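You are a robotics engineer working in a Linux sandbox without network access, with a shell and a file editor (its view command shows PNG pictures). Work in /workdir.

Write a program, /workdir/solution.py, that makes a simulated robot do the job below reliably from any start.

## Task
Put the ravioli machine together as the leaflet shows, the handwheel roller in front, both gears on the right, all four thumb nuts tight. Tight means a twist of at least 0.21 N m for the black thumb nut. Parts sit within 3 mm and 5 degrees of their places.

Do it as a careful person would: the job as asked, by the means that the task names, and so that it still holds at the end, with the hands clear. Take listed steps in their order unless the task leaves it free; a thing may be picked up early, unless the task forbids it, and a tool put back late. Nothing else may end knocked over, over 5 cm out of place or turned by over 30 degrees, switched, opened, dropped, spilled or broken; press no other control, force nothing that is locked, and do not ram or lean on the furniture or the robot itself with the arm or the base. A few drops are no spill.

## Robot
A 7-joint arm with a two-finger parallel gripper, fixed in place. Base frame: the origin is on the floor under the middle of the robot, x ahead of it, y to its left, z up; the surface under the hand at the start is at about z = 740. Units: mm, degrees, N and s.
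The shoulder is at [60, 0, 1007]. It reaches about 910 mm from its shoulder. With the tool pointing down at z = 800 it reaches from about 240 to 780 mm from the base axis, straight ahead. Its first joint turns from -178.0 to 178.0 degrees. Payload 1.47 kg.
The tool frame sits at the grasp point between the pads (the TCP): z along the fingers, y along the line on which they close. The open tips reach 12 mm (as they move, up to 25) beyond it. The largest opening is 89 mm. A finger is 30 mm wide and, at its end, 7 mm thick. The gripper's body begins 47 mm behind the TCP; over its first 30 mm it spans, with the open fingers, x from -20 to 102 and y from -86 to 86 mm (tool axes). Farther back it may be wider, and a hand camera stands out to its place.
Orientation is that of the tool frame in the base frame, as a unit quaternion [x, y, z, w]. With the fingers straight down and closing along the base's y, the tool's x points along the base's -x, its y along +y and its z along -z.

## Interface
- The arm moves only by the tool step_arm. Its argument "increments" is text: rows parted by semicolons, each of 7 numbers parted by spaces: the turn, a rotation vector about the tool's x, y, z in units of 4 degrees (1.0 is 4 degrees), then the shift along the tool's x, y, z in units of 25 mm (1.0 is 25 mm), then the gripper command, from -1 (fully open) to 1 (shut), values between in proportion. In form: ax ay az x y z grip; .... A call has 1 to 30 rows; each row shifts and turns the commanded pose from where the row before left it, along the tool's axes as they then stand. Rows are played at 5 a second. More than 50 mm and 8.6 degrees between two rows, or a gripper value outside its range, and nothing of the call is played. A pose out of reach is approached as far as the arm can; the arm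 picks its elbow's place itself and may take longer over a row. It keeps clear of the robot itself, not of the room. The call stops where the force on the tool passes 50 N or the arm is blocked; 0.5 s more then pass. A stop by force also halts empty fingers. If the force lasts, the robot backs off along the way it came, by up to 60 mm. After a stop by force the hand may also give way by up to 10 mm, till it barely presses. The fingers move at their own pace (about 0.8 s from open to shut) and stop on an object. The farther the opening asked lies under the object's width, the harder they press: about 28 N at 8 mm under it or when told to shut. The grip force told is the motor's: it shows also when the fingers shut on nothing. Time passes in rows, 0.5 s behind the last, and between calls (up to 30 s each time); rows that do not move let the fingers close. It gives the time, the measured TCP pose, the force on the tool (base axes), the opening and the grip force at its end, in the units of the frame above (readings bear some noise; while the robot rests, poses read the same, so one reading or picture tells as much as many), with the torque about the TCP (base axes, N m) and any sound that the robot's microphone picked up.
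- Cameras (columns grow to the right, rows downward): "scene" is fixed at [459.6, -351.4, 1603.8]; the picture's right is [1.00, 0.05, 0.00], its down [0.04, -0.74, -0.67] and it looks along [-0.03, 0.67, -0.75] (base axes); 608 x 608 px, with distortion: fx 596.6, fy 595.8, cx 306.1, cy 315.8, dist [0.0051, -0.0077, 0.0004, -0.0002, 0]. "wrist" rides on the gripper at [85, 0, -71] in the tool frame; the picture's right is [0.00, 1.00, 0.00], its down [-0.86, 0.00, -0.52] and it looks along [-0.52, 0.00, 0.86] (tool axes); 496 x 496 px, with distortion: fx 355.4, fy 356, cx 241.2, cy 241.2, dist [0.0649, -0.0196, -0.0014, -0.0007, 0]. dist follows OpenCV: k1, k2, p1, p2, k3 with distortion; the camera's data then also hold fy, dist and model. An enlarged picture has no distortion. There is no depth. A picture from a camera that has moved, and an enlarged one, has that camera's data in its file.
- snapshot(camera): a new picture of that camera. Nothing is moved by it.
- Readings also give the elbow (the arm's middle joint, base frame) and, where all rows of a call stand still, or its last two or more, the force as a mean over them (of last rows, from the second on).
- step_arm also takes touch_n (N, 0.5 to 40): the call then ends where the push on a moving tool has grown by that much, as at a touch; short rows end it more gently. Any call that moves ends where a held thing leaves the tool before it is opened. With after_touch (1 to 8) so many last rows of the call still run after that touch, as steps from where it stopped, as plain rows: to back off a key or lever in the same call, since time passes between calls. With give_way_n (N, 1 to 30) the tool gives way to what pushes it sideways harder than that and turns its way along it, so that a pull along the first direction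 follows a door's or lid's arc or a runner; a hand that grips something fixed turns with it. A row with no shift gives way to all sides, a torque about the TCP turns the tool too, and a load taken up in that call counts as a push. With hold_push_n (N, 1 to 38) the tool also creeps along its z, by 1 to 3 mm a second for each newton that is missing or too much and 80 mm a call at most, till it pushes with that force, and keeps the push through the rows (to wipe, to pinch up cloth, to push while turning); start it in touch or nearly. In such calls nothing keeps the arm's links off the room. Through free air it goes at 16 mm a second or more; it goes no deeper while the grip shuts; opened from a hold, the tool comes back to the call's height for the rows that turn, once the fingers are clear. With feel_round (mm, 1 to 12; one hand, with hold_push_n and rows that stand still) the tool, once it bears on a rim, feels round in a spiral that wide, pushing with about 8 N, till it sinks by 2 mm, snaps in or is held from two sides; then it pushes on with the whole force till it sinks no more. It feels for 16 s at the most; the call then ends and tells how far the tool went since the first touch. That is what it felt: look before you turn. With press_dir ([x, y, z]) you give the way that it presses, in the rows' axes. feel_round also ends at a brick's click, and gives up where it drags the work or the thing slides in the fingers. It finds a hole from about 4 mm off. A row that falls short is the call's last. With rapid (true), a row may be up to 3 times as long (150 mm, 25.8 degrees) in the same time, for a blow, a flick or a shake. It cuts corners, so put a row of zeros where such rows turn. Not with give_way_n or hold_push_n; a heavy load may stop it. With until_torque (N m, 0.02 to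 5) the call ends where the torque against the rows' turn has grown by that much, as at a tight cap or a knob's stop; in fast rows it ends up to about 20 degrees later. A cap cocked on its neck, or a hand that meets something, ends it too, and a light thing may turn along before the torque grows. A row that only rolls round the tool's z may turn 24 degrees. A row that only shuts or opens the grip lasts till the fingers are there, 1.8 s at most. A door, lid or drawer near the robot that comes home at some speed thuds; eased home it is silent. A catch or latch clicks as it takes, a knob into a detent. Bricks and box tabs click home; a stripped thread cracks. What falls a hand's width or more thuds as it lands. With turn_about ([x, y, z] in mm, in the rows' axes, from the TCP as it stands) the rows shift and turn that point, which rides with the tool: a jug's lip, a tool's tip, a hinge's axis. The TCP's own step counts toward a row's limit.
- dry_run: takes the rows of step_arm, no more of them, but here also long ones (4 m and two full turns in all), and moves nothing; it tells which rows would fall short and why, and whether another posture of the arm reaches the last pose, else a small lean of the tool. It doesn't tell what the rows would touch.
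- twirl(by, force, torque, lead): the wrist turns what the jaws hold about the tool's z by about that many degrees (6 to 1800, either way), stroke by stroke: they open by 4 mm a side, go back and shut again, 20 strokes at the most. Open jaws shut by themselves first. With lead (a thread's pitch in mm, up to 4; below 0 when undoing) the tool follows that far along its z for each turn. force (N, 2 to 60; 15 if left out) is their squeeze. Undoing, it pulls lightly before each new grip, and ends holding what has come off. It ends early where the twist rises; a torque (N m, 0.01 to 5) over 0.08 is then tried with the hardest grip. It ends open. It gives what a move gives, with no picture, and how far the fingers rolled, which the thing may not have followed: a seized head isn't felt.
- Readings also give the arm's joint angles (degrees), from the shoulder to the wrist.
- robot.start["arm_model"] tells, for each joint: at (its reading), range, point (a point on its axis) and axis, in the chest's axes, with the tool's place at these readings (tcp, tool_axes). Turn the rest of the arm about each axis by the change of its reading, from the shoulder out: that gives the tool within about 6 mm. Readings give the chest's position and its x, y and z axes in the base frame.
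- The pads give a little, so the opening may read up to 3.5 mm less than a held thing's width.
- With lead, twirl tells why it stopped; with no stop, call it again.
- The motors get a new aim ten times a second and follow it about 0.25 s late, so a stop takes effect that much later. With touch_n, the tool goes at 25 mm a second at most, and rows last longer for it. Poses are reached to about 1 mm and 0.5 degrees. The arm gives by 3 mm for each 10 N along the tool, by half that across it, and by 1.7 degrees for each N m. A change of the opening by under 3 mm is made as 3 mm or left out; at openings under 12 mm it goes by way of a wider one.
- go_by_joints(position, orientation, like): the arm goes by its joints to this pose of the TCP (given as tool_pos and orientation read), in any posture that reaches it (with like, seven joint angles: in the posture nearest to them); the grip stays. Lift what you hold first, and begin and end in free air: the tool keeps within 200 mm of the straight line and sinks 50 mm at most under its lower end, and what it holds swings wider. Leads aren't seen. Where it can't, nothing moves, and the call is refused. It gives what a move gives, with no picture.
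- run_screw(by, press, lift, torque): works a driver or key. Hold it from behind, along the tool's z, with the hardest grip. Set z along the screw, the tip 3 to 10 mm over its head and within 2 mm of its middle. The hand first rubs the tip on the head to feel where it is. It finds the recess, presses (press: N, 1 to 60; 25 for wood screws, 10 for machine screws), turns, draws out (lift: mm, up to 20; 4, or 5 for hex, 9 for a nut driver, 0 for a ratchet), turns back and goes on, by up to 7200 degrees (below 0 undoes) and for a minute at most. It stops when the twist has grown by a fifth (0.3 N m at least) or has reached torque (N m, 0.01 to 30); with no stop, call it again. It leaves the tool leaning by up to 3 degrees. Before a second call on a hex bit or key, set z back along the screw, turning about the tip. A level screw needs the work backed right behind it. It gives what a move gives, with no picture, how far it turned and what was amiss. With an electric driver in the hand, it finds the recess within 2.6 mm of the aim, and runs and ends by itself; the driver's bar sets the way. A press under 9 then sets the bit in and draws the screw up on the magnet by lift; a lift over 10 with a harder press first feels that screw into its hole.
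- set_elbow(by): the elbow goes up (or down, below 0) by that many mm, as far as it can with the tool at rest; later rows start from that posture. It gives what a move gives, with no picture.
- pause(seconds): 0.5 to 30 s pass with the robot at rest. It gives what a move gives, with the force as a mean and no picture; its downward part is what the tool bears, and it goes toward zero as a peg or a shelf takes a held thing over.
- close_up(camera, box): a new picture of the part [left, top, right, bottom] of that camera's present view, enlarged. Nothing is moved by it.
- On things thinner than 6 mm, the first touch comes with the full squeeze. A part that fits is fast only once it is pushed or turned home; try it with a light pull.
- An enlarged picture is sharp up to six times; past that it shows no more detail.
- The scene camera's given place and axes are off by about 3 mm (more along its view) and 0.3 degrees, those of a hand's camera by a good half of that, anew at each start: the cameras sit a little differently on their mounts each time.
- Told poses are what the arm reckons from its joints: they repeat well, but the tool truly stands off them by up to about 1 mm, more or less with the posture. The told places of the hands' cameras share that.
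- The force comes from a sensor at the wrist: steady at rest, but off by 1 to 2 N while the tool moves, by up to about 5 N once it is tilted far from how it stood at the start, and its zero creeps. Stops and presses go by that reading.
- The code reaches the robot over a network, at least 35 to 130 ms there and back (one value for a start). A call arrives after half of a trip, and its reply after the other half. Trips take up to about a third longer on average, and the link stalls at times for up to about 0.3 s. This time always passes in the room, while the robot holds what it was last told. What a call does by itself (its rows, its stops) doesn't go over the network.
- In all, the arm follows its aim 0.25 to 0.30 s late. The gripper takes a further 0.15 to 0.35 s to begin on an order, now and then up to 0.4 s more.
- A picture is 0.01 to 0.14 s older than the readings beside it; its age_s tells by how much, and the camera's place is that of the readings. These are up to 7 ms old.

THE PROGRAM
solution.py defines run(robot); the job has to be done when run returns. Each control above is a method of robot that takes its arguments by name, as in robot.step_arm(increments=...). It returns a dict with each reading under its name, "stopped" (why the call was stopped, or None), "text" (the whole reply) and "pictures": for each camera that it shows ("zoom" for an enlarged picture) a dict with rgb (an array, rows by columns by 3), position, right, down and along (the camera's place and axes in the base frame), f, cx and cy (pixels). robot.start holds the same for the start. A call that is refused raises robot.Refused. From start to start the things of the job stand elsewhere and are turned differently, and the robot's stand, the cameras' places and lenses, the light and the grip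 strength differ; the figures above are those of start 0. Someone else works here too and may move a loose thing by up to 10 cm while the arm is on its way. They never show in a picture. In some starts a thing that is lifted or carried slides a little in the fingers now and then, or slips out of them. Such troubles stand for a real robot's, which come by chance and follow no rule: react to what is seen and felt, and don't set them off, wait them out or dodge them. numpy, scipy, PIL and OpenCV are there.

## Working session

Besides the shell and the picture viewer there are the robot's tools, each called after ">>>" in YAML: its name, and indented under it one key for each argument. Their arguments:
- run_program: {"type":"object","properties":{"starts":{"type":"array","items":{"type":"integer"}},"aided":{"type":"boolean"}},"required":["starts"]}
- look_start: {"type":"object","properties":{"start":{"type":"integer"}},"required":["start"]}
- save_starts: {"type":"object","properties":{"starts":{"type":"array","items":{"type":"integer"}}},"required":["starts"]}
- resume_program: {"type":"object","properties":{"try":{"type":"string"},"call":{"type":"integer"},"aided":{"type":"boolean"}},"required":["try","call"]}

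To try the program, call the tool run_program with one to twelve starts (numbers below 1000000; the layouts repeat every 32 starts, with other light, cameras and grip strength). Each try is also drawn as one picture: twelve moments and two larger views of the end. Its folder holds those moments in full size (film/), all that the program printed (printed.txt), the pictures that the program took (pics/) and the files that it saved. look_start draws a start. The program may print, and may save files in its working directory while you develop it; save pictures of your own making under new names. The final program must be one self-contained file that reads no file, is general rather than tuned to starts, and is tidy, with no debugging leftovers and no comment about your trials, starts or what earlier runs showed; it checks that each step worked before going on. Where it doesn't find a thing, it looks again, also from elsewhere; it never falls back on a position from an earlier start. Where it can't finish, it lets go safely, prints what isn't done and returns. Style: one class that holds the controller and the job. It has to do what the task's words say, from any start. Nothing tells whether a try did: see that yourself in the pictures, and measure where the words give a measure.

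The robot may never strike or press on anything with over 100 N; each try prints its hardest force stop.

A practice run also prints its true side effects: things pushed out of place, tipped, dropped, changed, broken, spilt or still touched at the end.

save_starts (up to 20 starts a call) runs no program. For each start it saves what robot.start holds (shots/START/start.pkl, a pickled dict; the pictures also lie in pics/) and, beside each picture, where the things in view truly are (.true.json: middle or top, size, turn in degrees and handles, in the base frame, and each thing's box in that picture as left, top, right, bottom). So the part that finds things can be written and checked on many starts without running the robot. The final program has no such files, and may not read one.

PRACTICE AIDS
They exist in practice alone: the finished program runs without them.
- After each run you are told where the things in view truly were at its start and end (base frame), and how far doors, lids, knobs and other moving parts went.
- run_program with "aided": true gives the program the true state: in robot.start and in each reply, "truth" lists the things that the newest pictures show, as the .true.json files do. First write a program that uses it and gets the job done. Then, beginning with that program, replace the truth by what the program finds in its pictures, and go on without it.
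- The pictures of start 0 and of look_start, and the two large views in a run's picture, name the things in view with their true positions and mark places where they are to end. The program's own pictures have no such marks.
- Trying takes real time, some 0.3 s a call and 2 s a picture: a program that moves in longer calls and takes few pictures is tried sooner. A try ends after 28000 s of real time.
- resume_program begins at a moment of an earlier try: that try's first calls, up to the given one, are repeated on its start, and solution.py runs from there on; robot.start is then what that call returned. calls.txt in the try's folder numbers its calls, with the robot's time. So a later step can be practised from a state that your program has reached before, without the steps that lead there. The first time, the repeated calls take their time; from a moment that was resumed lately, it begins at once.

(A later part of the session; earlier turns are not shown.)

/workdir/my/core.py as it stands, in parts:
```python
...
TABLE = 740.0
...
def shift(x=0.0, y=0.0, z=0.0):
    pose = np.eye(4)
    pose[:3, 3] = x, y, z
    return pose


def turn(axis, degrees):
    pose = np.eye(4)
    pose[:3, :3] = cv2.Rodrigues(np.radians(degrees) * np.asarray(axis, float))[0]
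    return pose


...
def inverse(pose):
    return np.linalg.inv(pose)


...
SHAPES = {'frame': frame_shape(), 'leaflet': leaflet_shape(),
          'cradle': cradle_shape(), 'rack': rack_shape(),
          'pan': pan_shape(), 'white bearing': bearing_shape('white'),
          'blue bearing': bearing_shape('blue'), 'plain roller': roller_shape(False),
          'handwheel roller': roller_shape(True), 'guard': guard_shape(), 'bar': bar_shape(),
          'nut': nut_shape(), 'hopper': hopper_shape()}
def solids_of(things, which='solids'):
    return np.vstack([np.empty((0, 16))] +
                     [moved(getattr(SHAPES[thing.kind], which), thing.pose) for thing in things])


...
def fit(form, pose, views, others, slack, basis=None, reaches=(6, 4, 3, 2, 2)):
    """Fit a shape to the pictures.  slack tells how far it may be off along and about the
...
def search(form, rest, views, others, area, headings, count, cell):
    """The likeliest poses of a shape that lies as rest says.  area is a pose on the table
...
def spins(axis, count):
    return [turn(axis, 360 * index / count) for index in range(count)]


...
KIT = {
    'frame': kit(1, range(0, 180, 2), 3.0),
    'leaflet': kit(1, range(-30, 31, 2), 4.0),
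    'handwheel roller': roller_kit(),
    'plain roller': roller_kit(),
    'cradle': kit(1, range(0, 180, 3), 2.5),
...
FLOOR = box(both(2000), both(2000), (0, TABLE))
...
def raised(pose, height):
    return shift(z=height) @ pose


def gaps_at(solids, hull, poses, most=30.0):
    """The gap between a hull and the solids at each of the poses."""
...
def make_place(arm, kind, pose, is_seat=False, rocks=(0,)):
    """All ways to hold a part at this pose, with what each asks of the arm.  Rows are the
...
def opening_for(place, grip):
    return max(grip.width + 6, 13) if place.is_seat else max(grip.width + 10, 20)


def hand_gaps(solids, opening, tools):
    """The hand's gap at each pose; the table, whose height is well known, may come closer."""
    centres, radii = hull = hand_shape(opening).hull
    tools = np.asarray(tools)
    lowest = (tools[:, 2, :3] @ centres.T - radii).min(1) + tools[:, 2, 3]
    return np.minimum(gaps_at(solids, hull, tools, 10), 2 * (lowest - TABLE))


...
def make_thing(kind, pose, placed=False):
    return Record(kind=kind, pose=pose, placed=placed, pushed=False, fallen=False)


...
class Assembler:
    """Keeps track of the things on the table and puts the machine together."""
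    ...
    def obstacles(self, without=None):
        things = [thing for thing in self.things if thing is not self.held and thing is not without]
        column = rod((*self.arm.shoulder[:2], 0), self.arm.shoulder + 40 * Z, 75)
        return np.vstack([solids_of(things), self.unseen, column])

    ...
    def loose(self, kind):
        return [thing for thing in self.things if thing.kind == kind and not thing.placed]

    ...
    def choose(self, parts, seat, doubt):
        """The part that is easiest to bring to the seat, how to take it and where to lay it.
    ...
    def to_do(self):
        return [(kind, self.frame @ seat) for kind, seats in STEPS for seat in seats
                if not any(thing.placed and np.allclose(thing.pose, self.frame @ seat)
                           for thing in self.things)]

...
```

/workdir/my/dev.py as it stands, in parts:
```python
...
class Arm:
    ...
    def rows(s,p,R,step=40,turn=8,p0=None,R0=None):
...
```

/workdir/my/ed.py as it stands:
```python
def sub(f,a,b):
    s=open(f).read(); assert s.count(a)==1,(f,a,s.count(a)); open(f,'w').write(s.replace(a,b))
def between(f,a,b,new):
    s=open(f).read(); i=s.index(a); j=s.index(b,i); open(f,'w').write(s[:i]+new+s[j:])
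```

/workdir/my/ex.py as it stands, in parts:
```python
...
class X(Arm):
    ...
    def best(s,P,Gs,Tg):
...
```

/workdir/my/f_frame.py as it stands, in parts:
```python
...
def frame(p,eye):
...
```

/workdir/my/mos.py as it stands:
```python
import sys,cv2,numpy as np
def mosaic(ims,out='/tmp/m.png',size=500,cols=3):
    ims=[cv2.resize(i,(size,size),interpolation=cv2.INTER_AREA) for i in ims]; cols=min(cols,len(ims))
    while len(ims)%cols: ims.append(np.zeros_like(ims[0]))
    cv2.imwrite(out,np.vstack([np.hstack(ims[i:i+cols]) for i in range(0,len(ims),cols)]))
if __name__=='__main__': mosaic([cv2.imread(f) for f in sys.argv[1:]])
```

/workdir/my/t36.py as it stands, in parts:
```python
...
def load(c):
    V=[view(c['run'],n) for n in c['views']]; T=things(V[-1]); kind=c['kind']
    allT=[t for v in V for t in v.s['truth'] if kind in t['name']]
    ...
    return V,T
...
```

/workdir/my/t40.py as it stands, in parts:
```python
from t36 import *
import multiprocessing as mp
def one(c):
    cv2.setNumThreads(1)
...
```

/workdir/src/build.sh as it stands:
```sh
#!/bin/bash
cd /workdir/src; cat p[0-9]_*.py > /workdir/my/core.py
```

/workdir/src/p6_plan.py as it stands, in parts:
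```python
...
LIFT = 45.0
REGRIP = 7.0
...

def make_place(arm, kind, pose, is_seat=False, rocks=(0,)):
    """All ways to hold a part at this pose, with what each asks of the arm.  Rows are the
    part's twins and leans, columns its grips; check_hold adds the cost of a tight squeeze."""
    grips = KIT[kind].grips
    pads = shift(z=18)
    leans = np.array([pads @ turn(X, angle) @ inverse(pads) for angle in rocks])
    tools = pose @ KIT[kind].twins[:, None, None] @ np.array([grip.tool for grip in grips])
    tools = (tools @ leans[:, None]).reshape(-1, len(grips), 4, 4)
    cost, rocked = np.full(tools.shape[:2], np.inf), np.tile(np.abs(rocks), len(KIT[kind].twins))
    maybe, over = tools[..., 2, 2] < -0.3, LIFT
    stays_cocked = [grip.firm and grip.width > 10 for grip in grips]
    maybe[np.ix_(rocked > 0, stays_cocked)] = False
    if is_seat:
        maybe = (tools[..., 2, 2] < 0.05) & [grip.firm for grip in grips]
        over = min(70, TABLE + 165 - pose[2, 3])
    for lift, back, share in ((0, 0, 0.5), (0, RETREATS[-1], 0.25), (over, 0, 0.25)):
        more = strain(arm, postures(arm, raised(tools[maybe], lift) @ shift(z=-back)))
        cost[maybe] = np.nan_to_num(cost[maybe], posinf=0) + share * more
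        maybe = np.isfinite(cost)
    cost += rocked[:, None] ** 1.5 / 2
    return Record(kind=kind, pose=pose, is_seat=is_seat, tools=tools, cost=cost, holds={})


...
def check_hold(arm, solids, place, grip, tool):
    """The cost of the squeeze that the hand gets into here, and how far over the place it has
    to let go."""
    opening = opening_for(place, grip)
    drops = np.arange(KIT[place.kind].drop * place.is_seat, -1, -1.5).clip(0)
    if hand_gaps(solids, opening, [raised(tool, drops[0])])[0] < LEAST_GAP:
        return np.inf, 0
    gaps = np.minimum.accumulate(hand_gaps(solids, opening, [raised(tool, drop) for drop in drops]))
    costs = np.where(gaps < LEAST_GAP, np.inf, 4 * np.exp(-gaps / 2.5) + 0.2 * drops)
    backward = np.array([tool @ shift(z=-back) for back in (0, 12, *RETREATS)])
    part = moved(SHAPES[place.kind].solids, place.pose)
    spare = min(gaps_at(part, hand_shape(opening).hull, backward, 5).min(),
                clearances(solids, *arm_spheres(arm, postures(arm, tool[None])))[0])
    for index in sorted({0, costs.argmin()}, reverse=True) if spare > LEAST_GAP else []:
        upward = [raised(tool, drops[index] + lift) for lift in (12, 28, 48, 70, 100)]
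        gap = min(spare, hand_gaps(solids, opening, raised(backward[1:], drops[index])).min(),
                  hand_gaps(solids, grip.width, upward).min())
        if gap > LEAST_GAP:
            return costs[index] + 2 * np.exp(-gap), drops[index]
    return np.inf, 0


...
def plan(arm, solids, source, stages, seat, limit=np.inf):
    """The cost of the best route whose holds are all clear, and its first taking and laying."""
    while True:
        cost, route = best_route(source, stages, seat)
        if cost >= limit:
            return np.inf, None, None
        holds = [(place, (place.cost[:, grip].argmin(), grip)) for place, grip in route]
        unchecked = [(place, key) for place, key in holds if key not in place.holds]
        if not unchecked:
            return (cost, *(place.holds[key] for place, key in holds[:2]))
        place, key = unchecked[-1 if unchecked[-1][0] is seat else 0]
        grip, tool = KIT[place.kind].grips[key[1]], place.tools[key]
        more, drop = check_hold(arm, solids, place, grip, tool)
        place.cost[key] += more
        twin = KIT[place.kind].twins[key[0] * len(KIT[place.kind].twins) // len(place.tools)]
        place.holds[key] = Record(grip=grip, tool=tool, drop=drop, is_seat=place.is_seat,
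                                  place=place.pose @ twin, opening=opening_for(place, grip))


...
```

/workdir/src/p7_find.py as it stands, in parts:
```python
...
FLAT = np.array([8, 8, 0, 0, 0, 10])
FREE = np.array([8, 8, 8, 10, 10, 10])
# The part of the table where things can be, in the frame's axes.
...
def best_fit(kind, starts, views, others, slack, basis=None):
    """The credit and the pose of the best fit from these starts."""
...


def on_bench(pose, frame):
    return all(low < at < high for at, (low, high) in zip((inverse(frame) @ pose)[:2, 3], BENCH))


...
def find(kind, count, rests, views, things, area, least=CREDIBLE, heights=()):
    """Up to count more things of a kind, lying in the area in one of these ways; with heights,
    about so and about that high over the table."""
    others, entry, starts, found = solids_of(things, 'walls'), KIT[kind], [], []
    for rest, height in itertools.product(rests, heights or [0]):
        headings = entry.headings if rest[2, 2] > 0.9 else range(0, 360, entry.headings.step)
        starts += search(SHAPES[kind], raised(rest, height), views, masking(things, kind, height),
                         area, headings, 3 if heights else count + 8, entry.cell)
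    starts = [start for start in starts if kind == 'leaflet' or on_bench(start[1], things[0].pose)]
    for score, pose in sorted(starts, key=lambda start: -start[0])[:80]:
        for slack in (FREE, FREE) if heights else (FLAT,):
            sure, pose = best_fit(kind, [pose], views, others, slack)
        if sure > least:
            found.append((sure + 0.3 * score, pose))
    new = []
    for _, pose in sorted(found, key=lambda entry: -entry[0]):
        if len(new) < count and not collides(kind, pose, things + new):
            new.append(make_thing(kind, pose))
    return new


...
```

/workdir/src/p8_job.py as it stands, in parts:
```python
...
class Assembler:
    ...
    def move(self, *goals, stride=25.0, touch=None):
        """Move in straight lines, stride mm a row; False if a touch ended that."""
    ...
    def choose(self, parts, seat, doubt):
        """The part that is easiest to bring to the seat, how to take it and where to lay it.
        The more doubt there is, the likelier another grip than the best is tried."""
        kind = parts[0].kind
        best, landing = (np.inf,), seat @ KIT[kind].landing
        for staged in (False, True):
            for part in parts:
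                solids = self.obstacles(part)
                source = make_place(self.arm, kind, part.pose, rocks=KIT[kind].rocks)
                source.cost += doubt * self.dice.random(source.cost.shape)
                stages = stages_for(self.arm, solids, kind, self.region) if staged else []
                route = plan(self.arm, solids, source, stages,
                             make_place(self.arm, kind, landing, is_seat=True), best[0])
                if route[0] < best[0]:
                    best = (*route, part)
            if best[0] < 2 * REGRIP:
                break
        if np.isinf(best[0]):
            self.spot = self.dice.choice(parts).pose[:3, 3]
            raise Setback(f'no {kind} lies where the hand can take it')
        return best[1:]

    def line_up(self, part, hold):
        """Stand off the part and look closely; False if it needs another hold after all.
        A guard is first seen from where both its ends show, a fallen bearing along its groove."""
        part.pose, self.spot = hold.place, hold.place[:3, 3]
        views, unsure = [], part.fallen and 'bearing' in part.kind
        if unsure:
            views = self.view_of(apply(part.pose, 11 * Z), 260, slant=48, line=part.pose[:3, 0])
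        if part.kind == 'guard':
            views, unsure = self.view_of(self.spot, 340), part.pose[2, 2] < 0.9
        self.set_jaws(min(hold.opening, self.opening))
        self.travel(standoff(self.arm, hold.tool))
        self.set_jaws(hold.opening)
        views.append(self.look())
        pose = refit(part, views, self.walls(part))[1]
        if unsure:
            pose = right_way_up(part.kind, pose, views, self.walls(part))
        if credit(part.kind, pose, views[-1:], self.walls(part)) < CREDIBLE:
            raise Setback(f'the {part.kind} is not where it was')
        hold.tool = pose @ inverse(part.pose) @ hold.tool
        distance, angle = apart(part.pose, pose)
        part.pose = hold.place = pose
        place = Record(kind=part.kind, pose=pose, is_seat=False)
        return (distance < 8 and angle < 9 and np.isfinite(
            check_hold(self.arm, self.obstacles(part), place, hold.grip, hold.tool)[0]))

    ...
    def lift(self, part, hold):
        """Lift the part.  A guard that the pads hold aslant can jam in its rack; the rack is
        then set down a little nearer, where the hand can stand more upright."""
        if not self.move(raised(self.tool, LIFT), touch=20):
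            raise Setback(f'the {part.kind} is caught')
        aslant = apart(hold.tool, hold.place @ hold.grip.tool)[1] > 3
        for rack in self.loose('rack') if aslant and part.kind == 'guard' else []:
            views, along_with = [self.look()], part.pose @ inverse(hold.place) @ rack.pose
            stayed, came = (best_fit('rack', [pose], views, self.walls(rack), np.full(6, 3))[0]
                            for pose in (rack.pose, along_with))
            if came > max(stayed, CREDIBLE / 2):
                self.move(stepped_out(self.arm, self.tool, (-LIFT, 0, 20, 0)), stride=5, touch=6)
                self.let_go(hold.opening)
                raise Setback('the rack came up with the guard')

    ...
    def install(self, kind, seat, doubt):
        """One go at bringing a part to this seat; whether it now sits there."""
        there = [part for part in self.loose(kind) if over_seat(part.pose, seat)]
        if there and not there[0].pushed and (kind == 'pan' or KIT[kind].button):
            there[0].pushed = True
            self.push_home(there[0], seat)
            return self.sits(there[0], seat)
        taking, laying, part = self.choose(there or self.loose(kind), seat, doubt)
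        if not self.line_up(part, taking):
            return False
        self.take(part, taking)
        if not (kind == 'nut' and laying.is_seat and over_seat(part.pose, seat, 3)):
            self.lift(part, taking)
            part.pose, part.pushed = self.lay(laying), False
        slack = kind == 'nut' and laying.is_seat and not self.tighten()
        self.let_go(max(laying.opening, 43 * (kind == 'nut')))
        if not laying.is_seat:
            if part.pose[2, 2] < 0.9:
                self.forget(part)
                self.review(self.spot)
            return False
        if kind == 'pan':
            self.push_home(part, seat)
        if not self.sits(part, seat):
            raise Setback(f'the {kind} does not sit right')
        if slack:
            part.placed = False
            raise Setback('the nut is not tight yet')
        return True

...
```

>>> run_program:
  starts: [68,77,103,107]
  aided: true

```text
start 68: the program ran to its end; ended at 1243 s after 379 calls; force stops 0; side effects: none; picture: runs/034_start68/film.png
truly, at the start (base frame, mm): white lower bearing middle [16.0, 600.0, 751.0], turned 164.0 degrees; blue upper bearing middle [186.0, 462.0, 751.0], turned 111.0 degrees; white lower bearing middle [208.0, 316.0, 751.0], turned -157.0 degrees; blue upper bearing middle [480.0, 477.0, 751.0], turned 107.0 degrees; white lower bearing middle [109.0, 514.0, 751.0], turned 61.0 degrees; blue upper bearing middle [107.0, 412.0, 751.0], turned 108.0 degrees; white lower bearing middle [269.0, 288.0, 751.0], turned -157.0 degrees; blue upper bearing middle [325.0, 411.0, 751.0], turned 75.0 degrees; handwheel roller middle [251.0, 584.0, 776.0], turned -42.0 degrees; plain roller middle [315.0, 634.0,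 776.0], turned -42.0 degrees; catch pan middle [613.0, -85.0, 750.0], turned 44.0 degrees; yellow finger guard middle [663.0, 135.0, 771.0], turned -51.0 degrees; clamp bar middle [718.0, -26.0, 754.0], turned -148.0 degrees; yellow finger guard middle [694.0, 160.0, 771.0], turned -51.0 degrees; clamp bar middle [547.0, 207.0, 754.0], turned -46.0 degrees; filling hopper middle [860.0, 230.0, 772.0], turned -4.0 degrees
truly, at the end (base frame, mm): white lower bearing middle [418.0, 397.0, 827.0], turned 135.0 degrees; blue upper bearing middle [380.0, 360.0, 849.0], turned 134.0 degrees; white lower bearing middle [539.0, 277.0, 827.0], turned 135.0 degrees; blue upper bearing middle [418.0, 397.0, 849.0], turned 135.0 degrees; white lower bearing middle [500.0, 240.0, 827.0], turned -45.0 degrees; blue upper bearing middle [345.0, 395.0, 751.0], turned 60.0 degrees; white lower bearing middle [380.0, 360.0, 827.0], turned 135.0 degrees; blue upper bearing middle [539.0, 277.0, 849.0], turned 135.0 degrees; handwheel roller middle [436.0, 304.0, 838.0], turned -45.0 degrees; plain roller middle [483.0, 333.0, 838.0], turned -45.0 degrees; catch pan middle [459.0, 320.0, 758.0], turned -45.0 degrees; yellow finger guard middle [663.0, 135.0, 771.0], turned -51.0 degrees; clamp bar middle [718.0, -26.0, 754.0], turned -148.0 degrees; yellow finger guard middle [694.0, 160.0, 771.0], turned -51.0 degrees; clamp bar middle [547.0, 207.0, 754.0], turned -46.0 degrees; filling hopper middle [860.0, 230.0, 772.0], turned -4.0 degrees

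start 77: the program ran to its end; ended at 1555 s after 489 calls; force stops 0; side effects: rav upper1 on the floor; picture: runs/034_start77/film.png
truly, at the start (base frame, mm): white lower bearing middle [5.0, 546.0, 751.0], turned -146.0 degrees; blue upper bearing middle [130.0, 565.0, 751.0], turned 7.0 degrees; white lower bearing middle [60.0, 596.0, 751.0], turned 48.0 degrees; blue upper bearing middle [158.0, 440.0, 751.0], turned 104.0 degrees; white lower bearing middle [207.0, 478.0, 751.0], turned -113.0 degrees; blue upper bearing middle [226.0, 419.0, 751.0], turned 84.0 degrees; white lower bearing middle [84.0, 454.0, 751.0], turned -180.0 degrees; blue upper bearing middle [475.0, 523.0, 751.0], turned 109.0 degrees; handwheel roller middle [199.0, 604.0, 776.0], turned -48.0 degrees; plain roller middle [268.0, 647.0, 776.0], turned -48.0 degrees; catch pan middle [675.0, 18.0, 750.0], turned 133.0 degrees; yellow finger guard middle [577.0, 246.0, 771.0], turned -57.0 degrees; clamp bar middle [425.0, 180.0, 754.0], turned 158.0 degrees; yellow finger guard middle [611.0, 267.0, 771.0], turned -57.0 degrees; clamp bar middle [508.0, 123.0, 754.0], turned -56.0 degrees; filling hopper middle [756.0, 298.0, 772.0], turned -48.0 degrees
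truly, at the end (base frame, mm): white lower bearing middle [348.0, 468.0, 827.0], turned 135.0 degrees; blue upper bearing middle [347.0, 468.0, 849.0], turned -45.0 degrees; white lower bearing middle [468.0, 348.0, 827.0], turned 135.0 degrees; white lower bearing middle [310.0, 431.0, 827.0], turned 135.0 degrees; blue upper bearing middle [468.0, 348.0, 849.0], turned 135.0 degrees; white lower bearing middle [430.0, 310.0, 827.0], turned 135.0 degrees; blue upper bearing middle [310.0, 431.0, 849.0], turned 135.0 degrees; handwheel roller middle [364.0, 376.0, 838.0], turned -45.0 degrees; plain roller middle [413.0, 403.0, 838.0], turned -45.0 degrees; catch pan middle [389.0, 391.0, 758.0], turned -45.0 degrees; yellow finger guard middle [577.0, 246.0, 771.0], turned -57.0 degrees; clamp bar middle [425.0, 180.0, 754.0], turned 158.0 degrees; yellow finger guard middle [611.0, 267.0, 771.0], turned -57.0 degrees; clamp bar middle [508.0, 123.0, 754.0], turned -56.0 degrees; filling hopper middle [756.0, 298.0, 772.0], turned -48.0 degrees; black thumb nut middle [208.0, 348.0, 749.0], turned -36.0 degrees

start 103: the program ran to its end; ended at 2095 s after 846 calls; force stops 0; side effects: none; picture: runs/034_start103/film.png
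truly, at the start (base frame, mm): white lower bearing middle [9.0, 659.0, 751.0], turned -70.0 degrees; blue upper bearing middle [233.0, 484.0, 751.0], turned 131.0 degrees; white lower bearing middle [443.0, 585.0, 751.0], turned -116.0 degrees; blue upper bearing middle [188.0, 655.0, 751.0], turned 137.0 degrees; white lower bearing middle [253.0, 421.0, 751.0], turned -18.0 degrees; blue upper bearing middle [288.0, 460.0, 751.0], turned 25.0 degrees; white lower bearing middle [128.0, 569.0, 751.0], turned 138.0 degrees; blue upper bearing middle [114.0, 637.0, 751.0], turned 81.0 degrees; handwheel roller middle [279.0, 684.0, 776.0], turned -45.0 degrees; plain roller middle [345.0, 731.0, 776.0], turned -45.0 degrees; catch pan middle [723.0, 23.0, 750.0], turned -50.0 degrees; yellow finger guard middle [695.0, 205.0, 771.0], turned -48.0 degrees; clamp bar middle [379.0, 228.0, 754.0], turned 41.0 degrees; yellow finger guard middle [725.0, 231.0, 771.0], turned -48.0 degrees; clamp bar middle [579.0, 171.0, 754.0], turned -26.0 degrees; filling hopper middle [634.0, 345.0, 772.0], turned 47.0 degrees
truly, at the end (base frame, mm): white lower bearing middle [537.0, 346.0, 827.0], turned -45.0 degrees; blue upper bearing middle [453.0, 503.0, 849.0], turned 135.0 degrees; blue upper bearing middle [416.0, 466.0, 849.0], turned 135.0 degrees; white lower bearing middle [454.0, 503.0, 827.0], turned -45.0 degrees; blue upper bearing middle [536.0, 345.0, 849.0], turned 135.0 degrees; white lower bearing middle [416.0, 465.0, 827.0], turned 135.0 degrees; blue upper bearing middle [573.0, 383.0, 849.0], turned -45.0 degrees; handwheel roller middle [471.0, 410.0, 838.0], turned -45.0 degrees; plain roller middle [519.0, 438.0, 838.0], turned -45.0 degrees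; catch pan middle [495.0, 426.0, 758.0], turned -45.0 degrees; yellow finger guard middle [453.0, 382.0, 833.0], turned 135.0 degrees; clamp bar middle [555.0, 365.0, 874.0], turned 135.0 degrees; yellow finger guard middle [536.0, 467.0, 833.0], turned -45.0 degrees; clamp bar middle [435.0, 485.0, 874.0], turned -45.0 degrees; filling hopper middle [495.0, 426.0, 904.0], turned -45.0 degrees; black thumb nut middle [513.0, 322.0, 889.0], turned 45.0 degrees

start 107: the program ran to its end; ended at 2638 s after 834 calls; force stops 0; side effects: rav nut0 on the floor; picture: runs/034_start107/film.png
truly, at the start (base frame, mm): white lower bearing middle [494.0, 467.0, 751.0], turned 100.0 degrees; blue upper bearing middle [728.0, 165.0, 751.0], turned -161.0 degrees; white lower bearing middle [444.0, 328.0, 751.0], turned 42.0 degrees; blue upper bearing middle [489.0, 84.0, 751.0], turned 14.0 degrees; white lower bearing middle [405.0, 517.0, 751.0], turned -1.0 degrees; blue upper bearing middle [434.0, 400.0, 751.0], turned 112.0 degrees; white lower bearing middle [413.0, 258.0, 751.0], turned 114.0 degrees; blue upper bearing middle [436.0, 139.0, 751.0], turned -90.0 degrees; handwheel roller middle [555.0, 298.0, 776.0], turned -99.0 degrees; plain roller middle [631.0, 271.0, 776.0], turned -99.0 degrees; catch pan middle [466.0, -470.0, 750.0], turned 9.0 degrees; yellow finger guard middle [696.0, -281.0, 771.0], turned -86.0 degrees; clamp bar middle [444.0, -160.0, 754.0], turned -86.0 degrees; yellow finger guard middle [736.0, -278.0, 771.0], turned -86.0 degrees; clamp bar middle [566.0, -256.0, 754.0], turned -77.0 degrees; filling hopper middle [684.0, -136.0, 772.0], turned 13.0 degrees
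truly, at the end (base frame, mm): white lower bearing middle [573.0, 85.0, 827.0], turned 90.0 degrees; blue upper bearing middle [627.0, -85.0, 849.0], turned -90.0 degrees; white lower bearing middle [573.0, -85.0, 827.0], turned -90.0 degrees; blue upper bearing middle [573.0, -86.0, 849.0], turned -90.0 degrees; white lower bearing middle [627.0, -85.0, 827.0], turned 90.0 degrees; blue upper bearing middle [627.0, 84.0, 849.0], turned 90.0 degrees; white lower bearing middle [627.0, 85.0, 827.0], turned 90.0 degrees; blue upper bearing middle [574.0, 85.0, 849.0], turned -90.0 degrees; handwheel roller middle [573.0, 8.0, 838.0], turned -90.0 degrees; plain roller middle [627.0, -7.0, 838.0], turned -90.0 degrees; catch pan middle [600.0, 1.0, 758.0], turned 90.0 degrees; yellow finger guard middle [660.0, 0.0, 833.0], turned -90.0 degrees; clamp bar middle [601.0, -85.0, 874.0], turned -90.0 degrees; yellow finger guard middle [540.0, -1.0, 833.0], turned -90.0 degrees; clamp bar middle [600.0, 85.0, 874.0], turned -90.0 degrees; filling hopper middle [684.0, -136.0, 772.0], turned 13.0 degrees
```

```bash
cd /workdir/my; for s in 68 77 103 107; do echo "=== $s" $(tail -2 ../runs/034_start$s/log.txt | cut -c1-50); ./dr 034 $s | cut -c1-300; done
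```

```text
=== 68 Not done: blue bearing, guard, guard, bar, bar, nu END robot 1243s wall 2004s

#71 DROP white bearing at [-311 -62 84] => [[-248.0, -17.0, 11], 180] whi[-247 -17 24]up[0 0 -1]c51 
#102 DROP white bearing at [6 -0 186] => [[2.0, 6.0, 23], 0] whi[6 7 14]up[-0.2 0 1]c51 stage whi[-423 -146 12]up[-1 0 0]c61 
#214 DROP handwheel roller at [-328 39 74] => [[-336.0, 39.0, 36], 5] han[-328 39 36]up[0 0.3 0.9]c45 
#280 DROP blue bearing at [-145 -19 151] => [[-136.0, -26.0, 11], 180] blu[-136 -26 22]up[0 0 -1]c55 !where hand can take it #372 SKIP blue 
=== 77 Not done: blue bearing, guard, guard, bar, bar, nu END robot 1554s wall 2756s
=> [[-265.0, -166.0, 11], 0] whi[-265 -167 22]up[0 0 -1]c54 !s missed white bearing -whi ->[-380 -82 3][0.2 0 1] -whi whi[-316 -208 0]c52 
#101 DROP white bearing at [-300 -42 87] => [[-261.0, -68.0, 12], 90] whi[-268 -61 13]up[-1 0 0]c54 stage 
#137 DROP white bearing at [-355 -60 66] => [[-394.0, -121.0, 12], 90] whi[-383 -126 13]up[-1 0 0]c63 stage -whi ->[-266 -166 25][0.1 0 -1] whi[-352 -141 13]up[-1 0 0]c57 
#249 DROP handwheel roller at [-278 18 73] => [[-286.0, 15.0, 36], 21] han[-279 15 36]up[0 0.2 1]c46 => [[-35.0, 149.0, 11], 0] blu[-35 150 0]c58 
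#332 DROP blue bearing at [-69 -18 188] => [[-374.0, -1388.0, -729], 0] => [[-152.0, -90.0, 17], 90] blu[-151 -80 17]up[0 1 0]c67 stage blu[372 -68 17]up[0 1 0]c67 #481 SKIP blue 
=== 103 The machine is put together. END robot 2095s wall 3047s

#72 DROP white bearing at [-299 -103 82] => [[-323.0, -101.0, 11], 0] whi[-322 -100 0]c59 
#102 DROP white bearing at [-59 40 186] => [[44.0, -16.0, 29], 90] whi[55 -17 30]up[-0.1 1 0]c51 stage whi[-321 -173 17]up[0 1 0]c61 
#229 DROP handwheel roller at [-328 32 74] => [[-336.0, 31.0, 36], 99] han[-328 31 36]c47 
#299 DROP blue bearing at [-50 -13 193] => [[40.0, 130.0, 12], 90] blu[48 123 15]up[-1 0 0]c56 stage blu[-367 -175 13]up[-1 0 0]c71 
#389 DROP guard at [297 -14 146] => [[290.0, -66.0, 9], 87] gua[299 -43 8]up[-0.1 1 0.1]c81 
#423 DROP guard at [298 -43 107] => [[290.0, -69.0, 9], 86] gua[300 -45 10]up[-0.1 1 0.1]c77 !fingers missed guard stage !rd is not where it was gua[-242 -195 2]up[0 1 0]c75 
#655 DROP bar at [57 -221 140] => [[57.0, -224.0, 14], 0] bar[58 -224 0]c73 
#686 DROP nut at [-210 -51 70] => [[-165.0, -41.0, 9], 0] nut[-165 -41 0]c66 
#718 DROP nut at [-43 -100 158] => [[95.0, -140.0, 9], 0] nut[96 -139 0]c58 stage 
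#768 DROP nut at [-263 -94 92] => [[-288.0, 46.0, 16], 180] nut[-288 46 25]up[0 0 -1]c49 stage nut[-253 -161 13]up[0.4 0.9 0]c54
=== 107 Not done: nut, hopper. END robot 2638s wall 4218s

#75 DROP white bearing at [-417 -106 88] => [[-363.0, -161.0, 11], 0] whi[-362 -161 2]c51 
#106 DROP white bearing at [-8 17 181] => [[-26.0, -28.0, 24], 90] whi[-16 -27 25]up[-1 0 0]c53 stage whi[-271 -174 13]up[-1 0 0]c58 
#224 DROP handwheel roller at [-291 -46 73] => [[-299.0, -45.0, 36], 8] han[-292 -47 36]c43 
#290 DROP blue bearing at [-20 92 154] => [[62.0, 169.0, 11], 0] blu[61 169 0]c52 
#340 DROP guard at [281 93 76] => [[286.0, 95.0, 32], 1] -gua ->[278 135 6][0 0 1] gua[286 95 6]c65 
#374 DROP guard at [278 134 77] => [[318.0, 112.0, 20], 90] gua[323 136 21]up[0 1 0]c64 => [[346.0, 63.0, 15], 66] gua[345 81 2]up[0 1 0]c65 
#447 DROP bar at [159 -155 100] => [[159.0, -156.0, 14], 0] bar[159 -157 0]c62 
#478 DROP nut at [-190 -134 100] => [[98.0, 712.0, -724], 97] 
#512 DROP nut at [-81 -102 157] => [[-82.0, -103.0, 9], 0] nut[-82 -103 0]c60 stage => [] nut[-101 -161 19]up[0 0 -1]c57 nut[260 -104 13]up[0.4 0.9 -0.1]c48 stage nut[30 55 50]up[0.4 0.9 0]c48 !where hand can take it -nut ->[-50 77 37][0.4 0.9 0.1] -nut nut[6 52 27]up[0.3 0.9 -0.2]c43 !where hand ca
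```

```bash
cd /workdir/runs; python - <<'E'
import glob,re
tot=0
for f in sorted(glob.glob('0[23]*/log.txt')):
    L=open(f).read().split('\n'); out=[]
    picks=sum(l.startswith('==') for l in L)
    for i,l in enumerate(L):
        if 'slipped' in l and not any('FUMBLE' in x for x in L[i-3:i]):
            calls=[x for x in L[:i] if x.startswith('   #')]
            r=[x for x in L[i:i+3] if x.startswith('RECOVER')]
            z=re.search(r'\[(.*?)\]',r[0] if r else calls[-1])[1].split()
            out.append('%s %s%s z%s'%(l.split()[2][:5],calls[-1].split()[0],calls[-1].split()[2],z[2]))
    if picks>12: print(f[:-8],picks,out)
E
cd ../my; ./lg 034 77 50 100 | grep -v 'go_by\|frame error' | cut -c1-150 | head -40
```

```text
024_start10 26 []
024_start12 18 ['blue #267step_t z45.1']
024_start2 16 []
025_start1 22 []
025_start15 20 ['nut #308go_by z149.6']
025_start2 29 []
025_start3 22 []
026_start10 22 []
026_start12 20 []
026_start15 21 []
026_start2 24 ['blue #205step_t z36.9']
029_start38 22 []
029_start39 20 []
029_start43 31 ['blue #178go_by z162.5', 'bar #270step_ z100.5']
029_start45 20 []
029_start46 22 []
030_start41 58 []
030_start68 19 ['hoppe #741go_by z193.9']
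030_start70 19 []
030_start77 25 ['pan #54step_t z17.7']
032_start103 66 ['white #115step_t z44.9', 'white #296step_t z64.1', 'handw #390step_t z65.9', 'bar #631step_t z42.5']
032_start41 43 []
032_start43 86 ['white #307step_t z44.4', 'nut #1503step_t z45.3']
032_start96 47 ['bar #494step_t z34.8', 'nut #616go_by z186.0']
034_start103 52 []
034_start107 35 ['guard #392go_by z207.3', 'nut #549step_ z113.4']
034_start68 16 []
034_start77 24 ['white #57step_t z45.3', 'blue #300step_t z34.3', 'blue #353step_ z192.4']
   #50 119s step_ [ -0.6 -25.7 216.7] F[0.0 0.0 0.1] w0.0 
   #52 124s step_t [-262.8 -170.1  122.9] F[0.1 0.1 0.2] w0.0 
   #53 125s step_ [-262.8 -170.0  122.9] F[0.0 0.1 0.2] w34.8 
line_up moved [-0.2  0.3  0.0] [-0.0 -0.0  0.6] credit 0.53 TRUE-ours [-0.5  0.1  0.0] tilt 0
   #55 130s step_t [-262.1 -168.4   32.7] F[0.1 0.0 0.1] w34.8 
   #56 131s step_ [-262.1 -168.4   32.7] F[ 0.1 -0.1  0.4] w24.8 
   #57 133s step_t [-262.0 -168.2   78.0] F[0.0 0.1 0.0] w19.6 ['stopped in row 3: the held thing left the tool; the commanded pose is now the measure
Setback: the white bearing slipped out of the fingers.
RECOVER spot [-261.7 -168.4   45.3] truth [-383 -159   11]/0 [-379  -84   11]/0 [-192  -65   11]/0 [-265 -166   11]/0
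CASE 58 white bearing [(array([-265.0, -166.0,   11.0]), 0)]
   #60 136s step_ [-268.3 -159.7  237.7] F[-0.6 -0.1 -0.7] w87.6 
gather 2 views 2s: whi[-265 -167   22]up[ 0.0 -0.0 -1.0]c54 lacking []
== #63 white bearing -> [-85.0  26.5  76.0]  from [-384.0 -158.9    0.0] w25 c0.0 tilt0 | seat drop 0.0 tilt0 (3s cpu)
   #64 148s step_ [-245.4 -187.7  236.9] F[ 0.4 -0.9  0.0] w35.6 
line_up moved [ 0.8 -0.9  0.0] [  0.0   0.0 179.7] credit 0.53 TRUE-ours [-0.3 -0.3  0.0] tilt 0
   #67 156s step_t [-382.4 -157.9   33.3] F[ 0.1 -0.2  0.2] w35.6 
   #68 158s step_ [-382.5 -158.0   33.3] F[ 0.1 -0.1  0.3] w0.0 
   #69 159s step_ [-382.5 -158.0   33.3] F[ 0.1 -0.2  0.3] w34.8 
   #70 160s step_ [-382.8 -158.2  123.4] F[ 0.0 -0.1  0.1] w34.8 
Setback: the fingers missed the white bearing.
RECOVER spot [-384.0 -158.9    0.0] truth [-316 -208   11]/0 [-379  -84   11]/0 [-192  -65   11]/0 [-265 -166   11]/0
   #73 163s step_ [-399.7 -175.7  236.7] F[-0.3 -0.3 -0.8] w88.0 
gather recheck: -whi ->[-380  -82    3][ 0.2 -0.0  1.0]
gather recheck: -whi
gather 2 views 2s: whi[-316 -208    0]c52 lacking []
== #76 white bearing -> [-85.0  26.5  76.0]  from [-316.0 -208.0    0.0] w25 c0.0 tilt0 | seat drop 0.0 tilt0 (2s cpu)
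   #79 197s step_ [-332.5 -114.6  138.2] F[ 0.1 -0.5  1.1] w34.8 
line_up moved [0.3 0.0 0.0] [-0.0  0.0  0.3] credit 0.50 TRUE-ours [-0.3  0.0 -0.0] tilt 0
   #82 205s step_t [-316.0 -207.5   33.6] F[-0.1 -0.3  0.1] w34.8 
   #83 206s step_ [-316.0 -207.6   33.7] F[-0.2 -0.4  0.4] w25.2 
   #84 209s step_t [-316.2 -208.1   78.7] F[ 0.0 -0.2 -0.1] w25.2 
   #86 214s step_t [-85.5  26.2 164.2] F[-0.1 -0.2  0.0] w25.2 
in hand moved [-0.0 -0.0 -0.7] [ 0.0  0.2 -0.0] credit 0.44 TRUE-ours [ 0.1 -0.9 -0.3] tilt 0
   #88 219s step_t [-84.6  27.2 109.7] F[-0.2 -0.6  0.6] w25.2 TOUCH 
   #89 220s step_ [-84.6  27.2 109.8] F[-0.1 -0.4  0.2] w30.4 
   #90 223s step_ [-85.5  27.0 200.0] F[-0.1 -0.3  0.3] w30.4 
SEEN1 white bearing off [-0.1  0.0  0.1] [-0.1 -0.2  0.8] credit 0.50 TRUE-ours [0.3 0.9 0.0] tilt 0
== #91 white bearing -> [-85.0 -26.5  76.0]  from [-380.0  -81.9    2.6] w25 c0.0 tilt10 | seat drop 0.0 tilt0 (2s cpu)
   #93 228s step_ [-360.4   11.4  139.9] F[-0.7  0.3  0.4] w88.4 
   #95 230s step_ [-360.4   11.3  139.9] F[-0.6  0.2  0.3] w34.8 
```

```bash
cd /workdir/my; cat > t45.py <<'E'
from sh import *
import multiprocessing as mp
run,n,kind=sys.argv[1],int(sys.argv[2]),sys.argv[3]
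f=min(glob.glob(f'/workdir/runs/{run}/state_*'),key=lambda f:abs(int(f.split('_')[-1][:-4])-n))
a=Assembler.__new__(Assembler); vars(a).update(pickle.load(open(f,'rb')))
a.things=[t for t in a.things if t.placed or t.kind!=kind]; seat=[s for k,s in a.to_do() if k==kind][-1]; base=list(a.things)
def one(i):
    rng=np.random.default_rng(i); solids=np.vstack([solids_of(base),FLOOR])
    while True:
        x,y=rng.normal(0,(150,100)); r=rng.integers(len(KIT[kind].rests))
        P=a.frame@shift(x,y)@turn(Z,rng.uniform(0,360))@KIT[kind].rests[r]
        if abs(y)<230 and gaps_at(solids_of(base),SHAPES[kind].hull,[P])[0]>0: break
    p=make_thing(kind,P); a.things=base+[p]; t=time.time()
    try: a.choose([p],seat,0); ok=1
    except Setback: ok=0
    return round(x),round(y),int(r),ok,round(time.time()-t)
R=mp.Pool(2).map(one,range(int(sys.argv[4]))); print(len(R),'fail',[r[:3] for r in R if not r[3]],'cpu',np.mean([r[4] for r in R]))
E
export OMP_NUM_THREADS=1; timeout 560 python t45.py 034_start68 270 'blue bearing' 50
```

```text
(no output)
```

```bash
cd /workdir/my; export OMP_NUM_THREADS=1 OPENBLAS_NUM_THREADS=1; sed -i 's/^R=mp.Pool.*/if __name__=="__main__":\n  for r in mp.Pool(2).imap_unordered(one,range(int(sys.argv[4]))): print(r,end=" ",flush=True)/' t45.py; timeout 400 python t45.py 034_start68 270 'blue bearing' 40
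```

```text
(-187, -73, 0, 1, 1) (270, 114, 3, 1, 23) (-158, -39, 3, 1, 17) (-117, -26, 0, 0, 55) (-246, -1, 3, 1, 26) (-120, -132, 1, 1, 31) (158, 178, 3, 1, 23) (-261, -134, 0, 1, 1) (-68, -99, 3, 1, 29) (-166, -73, 3, 1, 28) (-120, 24, 0, 0, 57) (5, 136, 2, 1, 17) (-1, 105, 0, 1, 20) (-117, -181, 2, 1, 31) (104, -98, 0, 1, 23) (273, -39, 0, 1, 1) (-215, -94, 1, 1, 33) (-131, -22, 2, 0, 40) (-65, -113, 3, 1, 18) (-54, 120, 3, 1, 22) (101, -145, 1, 1, 32) (-210, -120, 3, 1, 17) (8, 131, 0, 1, 1) (54, 151, 1, 1, 78) (111, -128, 1, 1, 81) (199, -43, 0, 1, 1) (188, 78, 3, 1, 22) 
```

```bash
cd /workdir/my; cat > t46.py <<'E'
from sh import *
f=sorted(glob.glob(f'/workdir/runs/034_start68/state_*'))[-1]
a=Assembler.__new__(Assembler); vars(a).update(pickle.load(open(f,'rb'))); kind='blue bearing'
p=a.loose(kind)[0]; S=a.obstacles(p); pl=make_place(a.arm,kind,p.pose); Fi=inverse(a.frame); rows=[]
for i,j in np.ndindex(*pl.cost.shape):
    T=pl.tools[i,j]; L=Fi@T; g=KIT[kind].grips[j]
    if L[0,2]>0.45 and abs(L[1,1])>0.9 and L[2,2]<-0.3:
        op=opening_for(pl,g)
        rows.append((round(np.degrees(np.arccos(-L[2,2]))),'up' if L[2,0]>0 else 'down',round(min(pl.cost[i,j],99)),round(hand_gaps(S,op,[T])[0]),round(hand_gaps(S,g.width,[raised(T,h) for h in (12,28,48)]).min()),round(hand_gaps(S,g.width,[raised(T,h) for h in (70,100)]).min())))
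for k in sorted({r[:2] for r in rows}): print(k,sorted({r[2:] for r in rows if r[:2]==k},key=lambda r:-r[1])[:4])
E
python t46.py
```

```text
(30, 'down') [(0, 10, -9, -10), (0, 7, -4, -9), (0, 7, -7, -10), (0, 7, -8, -10)]
(30, 'up') [(1, 9, -4, -9), (1, 7, -7, -10), (1, 7, -9, -10), (2, 7, -7, -9)]
(33, 'down') [(0, -32, -7, -8)]
(33, 'up') [(1, -32, -7, -8)]
(45, 'down') [(0, 10, -9, -9), (0, 9, -4, -8), (0, 9, -8, -9), (0, 6, -3, -9)]
(45, 'up') [(1, 10, -9, -9), (2, 9, -4, -8), (1, 9, -8, -9), (2, 7, -5, -9)]
(47, 'down') [(0, -34, -8, -8), (0, -34, -8, -9)]
(47, 'up') [(1, -34, -8, -8), (99, -34, -8, -9)]
(60, 'down') [(0, -23, -10, -10), (0, -29, -10, -10), (0, -35, -11, -10), (0, -41, -17, -10)]
(60, 'up') [(2, 10, -10, -10), (2, 10, -9, -10), (2, 8, -8, -10), (2, 8, -4, -8)]
(61, 'down') [(0, -73, -49, -9), (0, -73, -49, -7)]
(61, 'up') [(1, -33, -7, -9), (99, -33, -7, -7)]
```

```bash
cd /workdir/src; PYTHONPATH=/workdir/my python - <<'E'
from ed import *
sub('p7_find.py','''FREE = np''','''LEVEL = np.array([8, 8, 8, 0, 0, 10])
FREE = np''')
sub('p7_find.py','''        for slack in (FREE, FREE) if heights else (FLAT,):
            sure, pose = best_fit(kind, [pose], views, others, slack)
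''','''        sure, pose = (perch_fit(kind, pose, views, others) if heights
                      else best_fit(kind, [pose], views, others, FLAT))
''')
sub('p7_find.py','''def on_bench''','''def perch_fit(kind, start, views, others):
    """The credit and the pose of a part at any height, tipped only if that fits clearly better."""
    sure, pose = best_fit(kind, [start], views, others, LEVEL)
    tipped = fit(SHAPES[kind], start, views, others, FREE)
    more, tipped = best_fit(kind, [tipped], views, others, FREE)
    return (more, tipped) if more > 1.15 * sure else (sure, pose)


def on_bench''')
sub('p6_plan.py','''def make_place(arm, kind, pose, is_seat=False, rocks=(0,)):
    """All ways to hold a part at this pose, with what each asks of the arm.  Rows are the
    part's twins and leans, columns its grips; check_hold adds the cost of a tight squeeze."""''',
'''def way_out(solids, kind, pose):
    """The level move that best gets a part out from under or beside the solids."""
    def room(slide):
        poses = [shift(*share * slide) @ pose for share in (0.15, 0.4, 0.7, 1)]
        gaps = gaps_at(solids, SHAPES[kind].hull, poses)
        return gaps.mean() + 3 * gaps.min()

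    return max((50 * spin[:3, 0] + 4 * Z for spin in spins(Z, 16)), key=room)


def make_place(arm, kind, pose, is_seat=False, rocks=(0,), slide=0 * Z):
    """All ways to hold a part at this pose, with what each asks of the arm.  Rows are the
    part's twins and leans, columns its grips; check_hold adds the cost of a tight squeeze.
    slide: how the part is moved before it is lifted."""''')
sub('p6_plan.py','''    return Record(kind=kind, pose=pose, is_seat=is_seat, tools=tools, cost=cost, holds={})''',
'''    return Record(kind=kind, pose=pose, is_seat=is_seat, slide=slide, tools=tools, cost=cost,
                  holds={})''')
sub('p6_plan.py','''        upward = [raised(tool, drops[index] + lift) for lift in (12, 28, 48, 70, 100)]
''','''        slid = shift(*place.slide) @ tool
        upward = [raised(slid, drops[index] + lift) for lift in (12, 28, 48, 70, 100)]
''')
sub('p6_plan.py','''        place.holds[key] = Record(grip=grip, tool=tool, drop=drop, is_seat=place.is_seat,
                                  place=place.pose @ twin, opening=opening_for(place, grip))''','''        place.holds[key] = Record(
            grip=grip, tool=tool, drop=drop, is_seat=place.is_seat, slide=place.slide,
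            place=place.pose @ twin, opening=opening_for(place, grip))''')
sub('p8_job.py','pose=pose, is_seat=False)','pose=pose, is_seat=False, slide=hold.slide)')
between('p8_job.py','''        for staged in (False, True):''','''                source.cost +=''','''        for staged, slid, enough in ((0, 0, 2 * REGRIP), (1, 0, np.inf), (1, 1, np.inf)):
            for part in parts:
                solids = self.obstacles(part)
                source = make_place(self.arm, kind, part.pose, rocks=KIT[kind].rocks,
                                    slide=way_out(solids, kind, part.pose) if slid else 0 * Z)
''')
sub('p8_job.py','if best[0] < 2 * REGRIP:','if best[0] < enough:')
sub('p8_job.py','''        if not self.move(raised(self.tool, LIFT), touch=20):''','''        slid = shift(*hold.slide) @ self.tool
        if not self.move(*[slid] * hold.slide.any(), raised(slid, LIFT), touch=20):''')
sub('p8_job.py','''        taking, laying, part = self.choose(there or self.loose(kind), seat, doubt)''','''        on_top = [part for part in self.loose(kind) if part.pose[2, 3] > TABLE + 70]
        taking, laying, part = self.choose(there or on_top or self.loose(kind), seat, doubt)''')
sub('p8_job.py','*[slid] * hold.slide.any(), raised','slid, raised')
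E
sh build.sh; cd ../my; export OMP_NUM_THREADS=1 OPENBLAS_NUM_THREADS=1;  python t40.py 030 | tr '|' '\n' | awk '$3+0>5' | tr '\n' '|'; ls ../runs/034_start68/state_* | tail -14 | tr '\n' ' '; ./lg 034 68 280 290 | cut -c1-120
```

```text
 68#138 gua 13s 0.57 e1/0 | 68#175 gua 13s 0.62 e0/0 | 68#549 bar 8s 0.72 e1/1 | 68#751 hop 17s 0.63 e15/0 | 77#105 gua 13s 0.68 e1/3 | 77#135 gua 13s 0.76 e3/0 | 77#152 gua 14s 0.75 e1/0 | 77#402 gua 15s 0.79 e3/0 | 77#431 gua 16s 0.77 e2/0 | 77#629 hop 19s 0.64 e1/0|../runs/034_start68/state_302.pkl ../runs/034_start68/state_308.pkl ../runs/034_start68/state_313.pkl ../runs/034_start68/state_318.pkl ../runs/034_start68/state_323.pkl ../runs/034_start68/state_328.pkl ../runs/034_start68/state_333.pkl ../runs/034_start68/state_338.pkl ../runs/034_start68/state_343.pkl ../runs/034_start68/state_348.pkl ../runs/034_start68/state_353.pkl ../runs/034_start68/state_358.pkl ../runs/034_start68/state_363.pkl ../runs/034_start68/state_368.pkl    #280 707s go_by [-144.1  -19.2  190.4] F[ 0.0 -1.0 -0.1] w24.8 
FUMBLE blue bearing at [-145.2  -19.0  151.2]
   #282 710s step_ [-144.5  -19.8  200.4] F[ 0.2 -0.8  0.0] w20.5 
Setback: the blue bearing slipped out of the fingers
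RECOVER spot [-145.4  -19.8  161.2] truth [-86 -26 109]/0 [-85  27 109]/0 [-136  -26   11]/180 [-172  -35   11]/0
CASE 283 blue bearing [(array([-136.0,  -26.0,   11.0]), 180)]
   #284 712s go_by [-168.6  -20.2  237.0] F[-0.1 -0.6  0.1] w20.5 
   #285 714s step_ [-168.2  -20.5  236.5] F[-0.1 -0.6 -0.1] w88.3 
   #287 717s go_by [-133.7  -21.0  237.8] F[ 0.1 -0.6  0.3] w88.3 
gather 2 views 2s: blu[-136  -26   22]up[ 0.0  0.0 -1.0]c55 lacking []
== #288 blue bearing -> [85.0 26.5 98.0]  from [-171.3  -35.6    0.0] w25 c2.7 tilt30 | seat drop 16.0 tilt30 (2s cpu)
   #289 724s step_ [-133.6  -21.1  237.7] F[ 0.0 -0.7  0.3] w35.2 
   #290 728s go_by [-220.4  -31.8  122.0] F[ 0.2 -0.4  0.2] w35.2 
line_up moved [-0.3  0.7  0.0] [  -0.0   -0.0 -179.3] credit 0.67 TRUE-ours [ 0.4  0.8 -0.0] tilt 0
```

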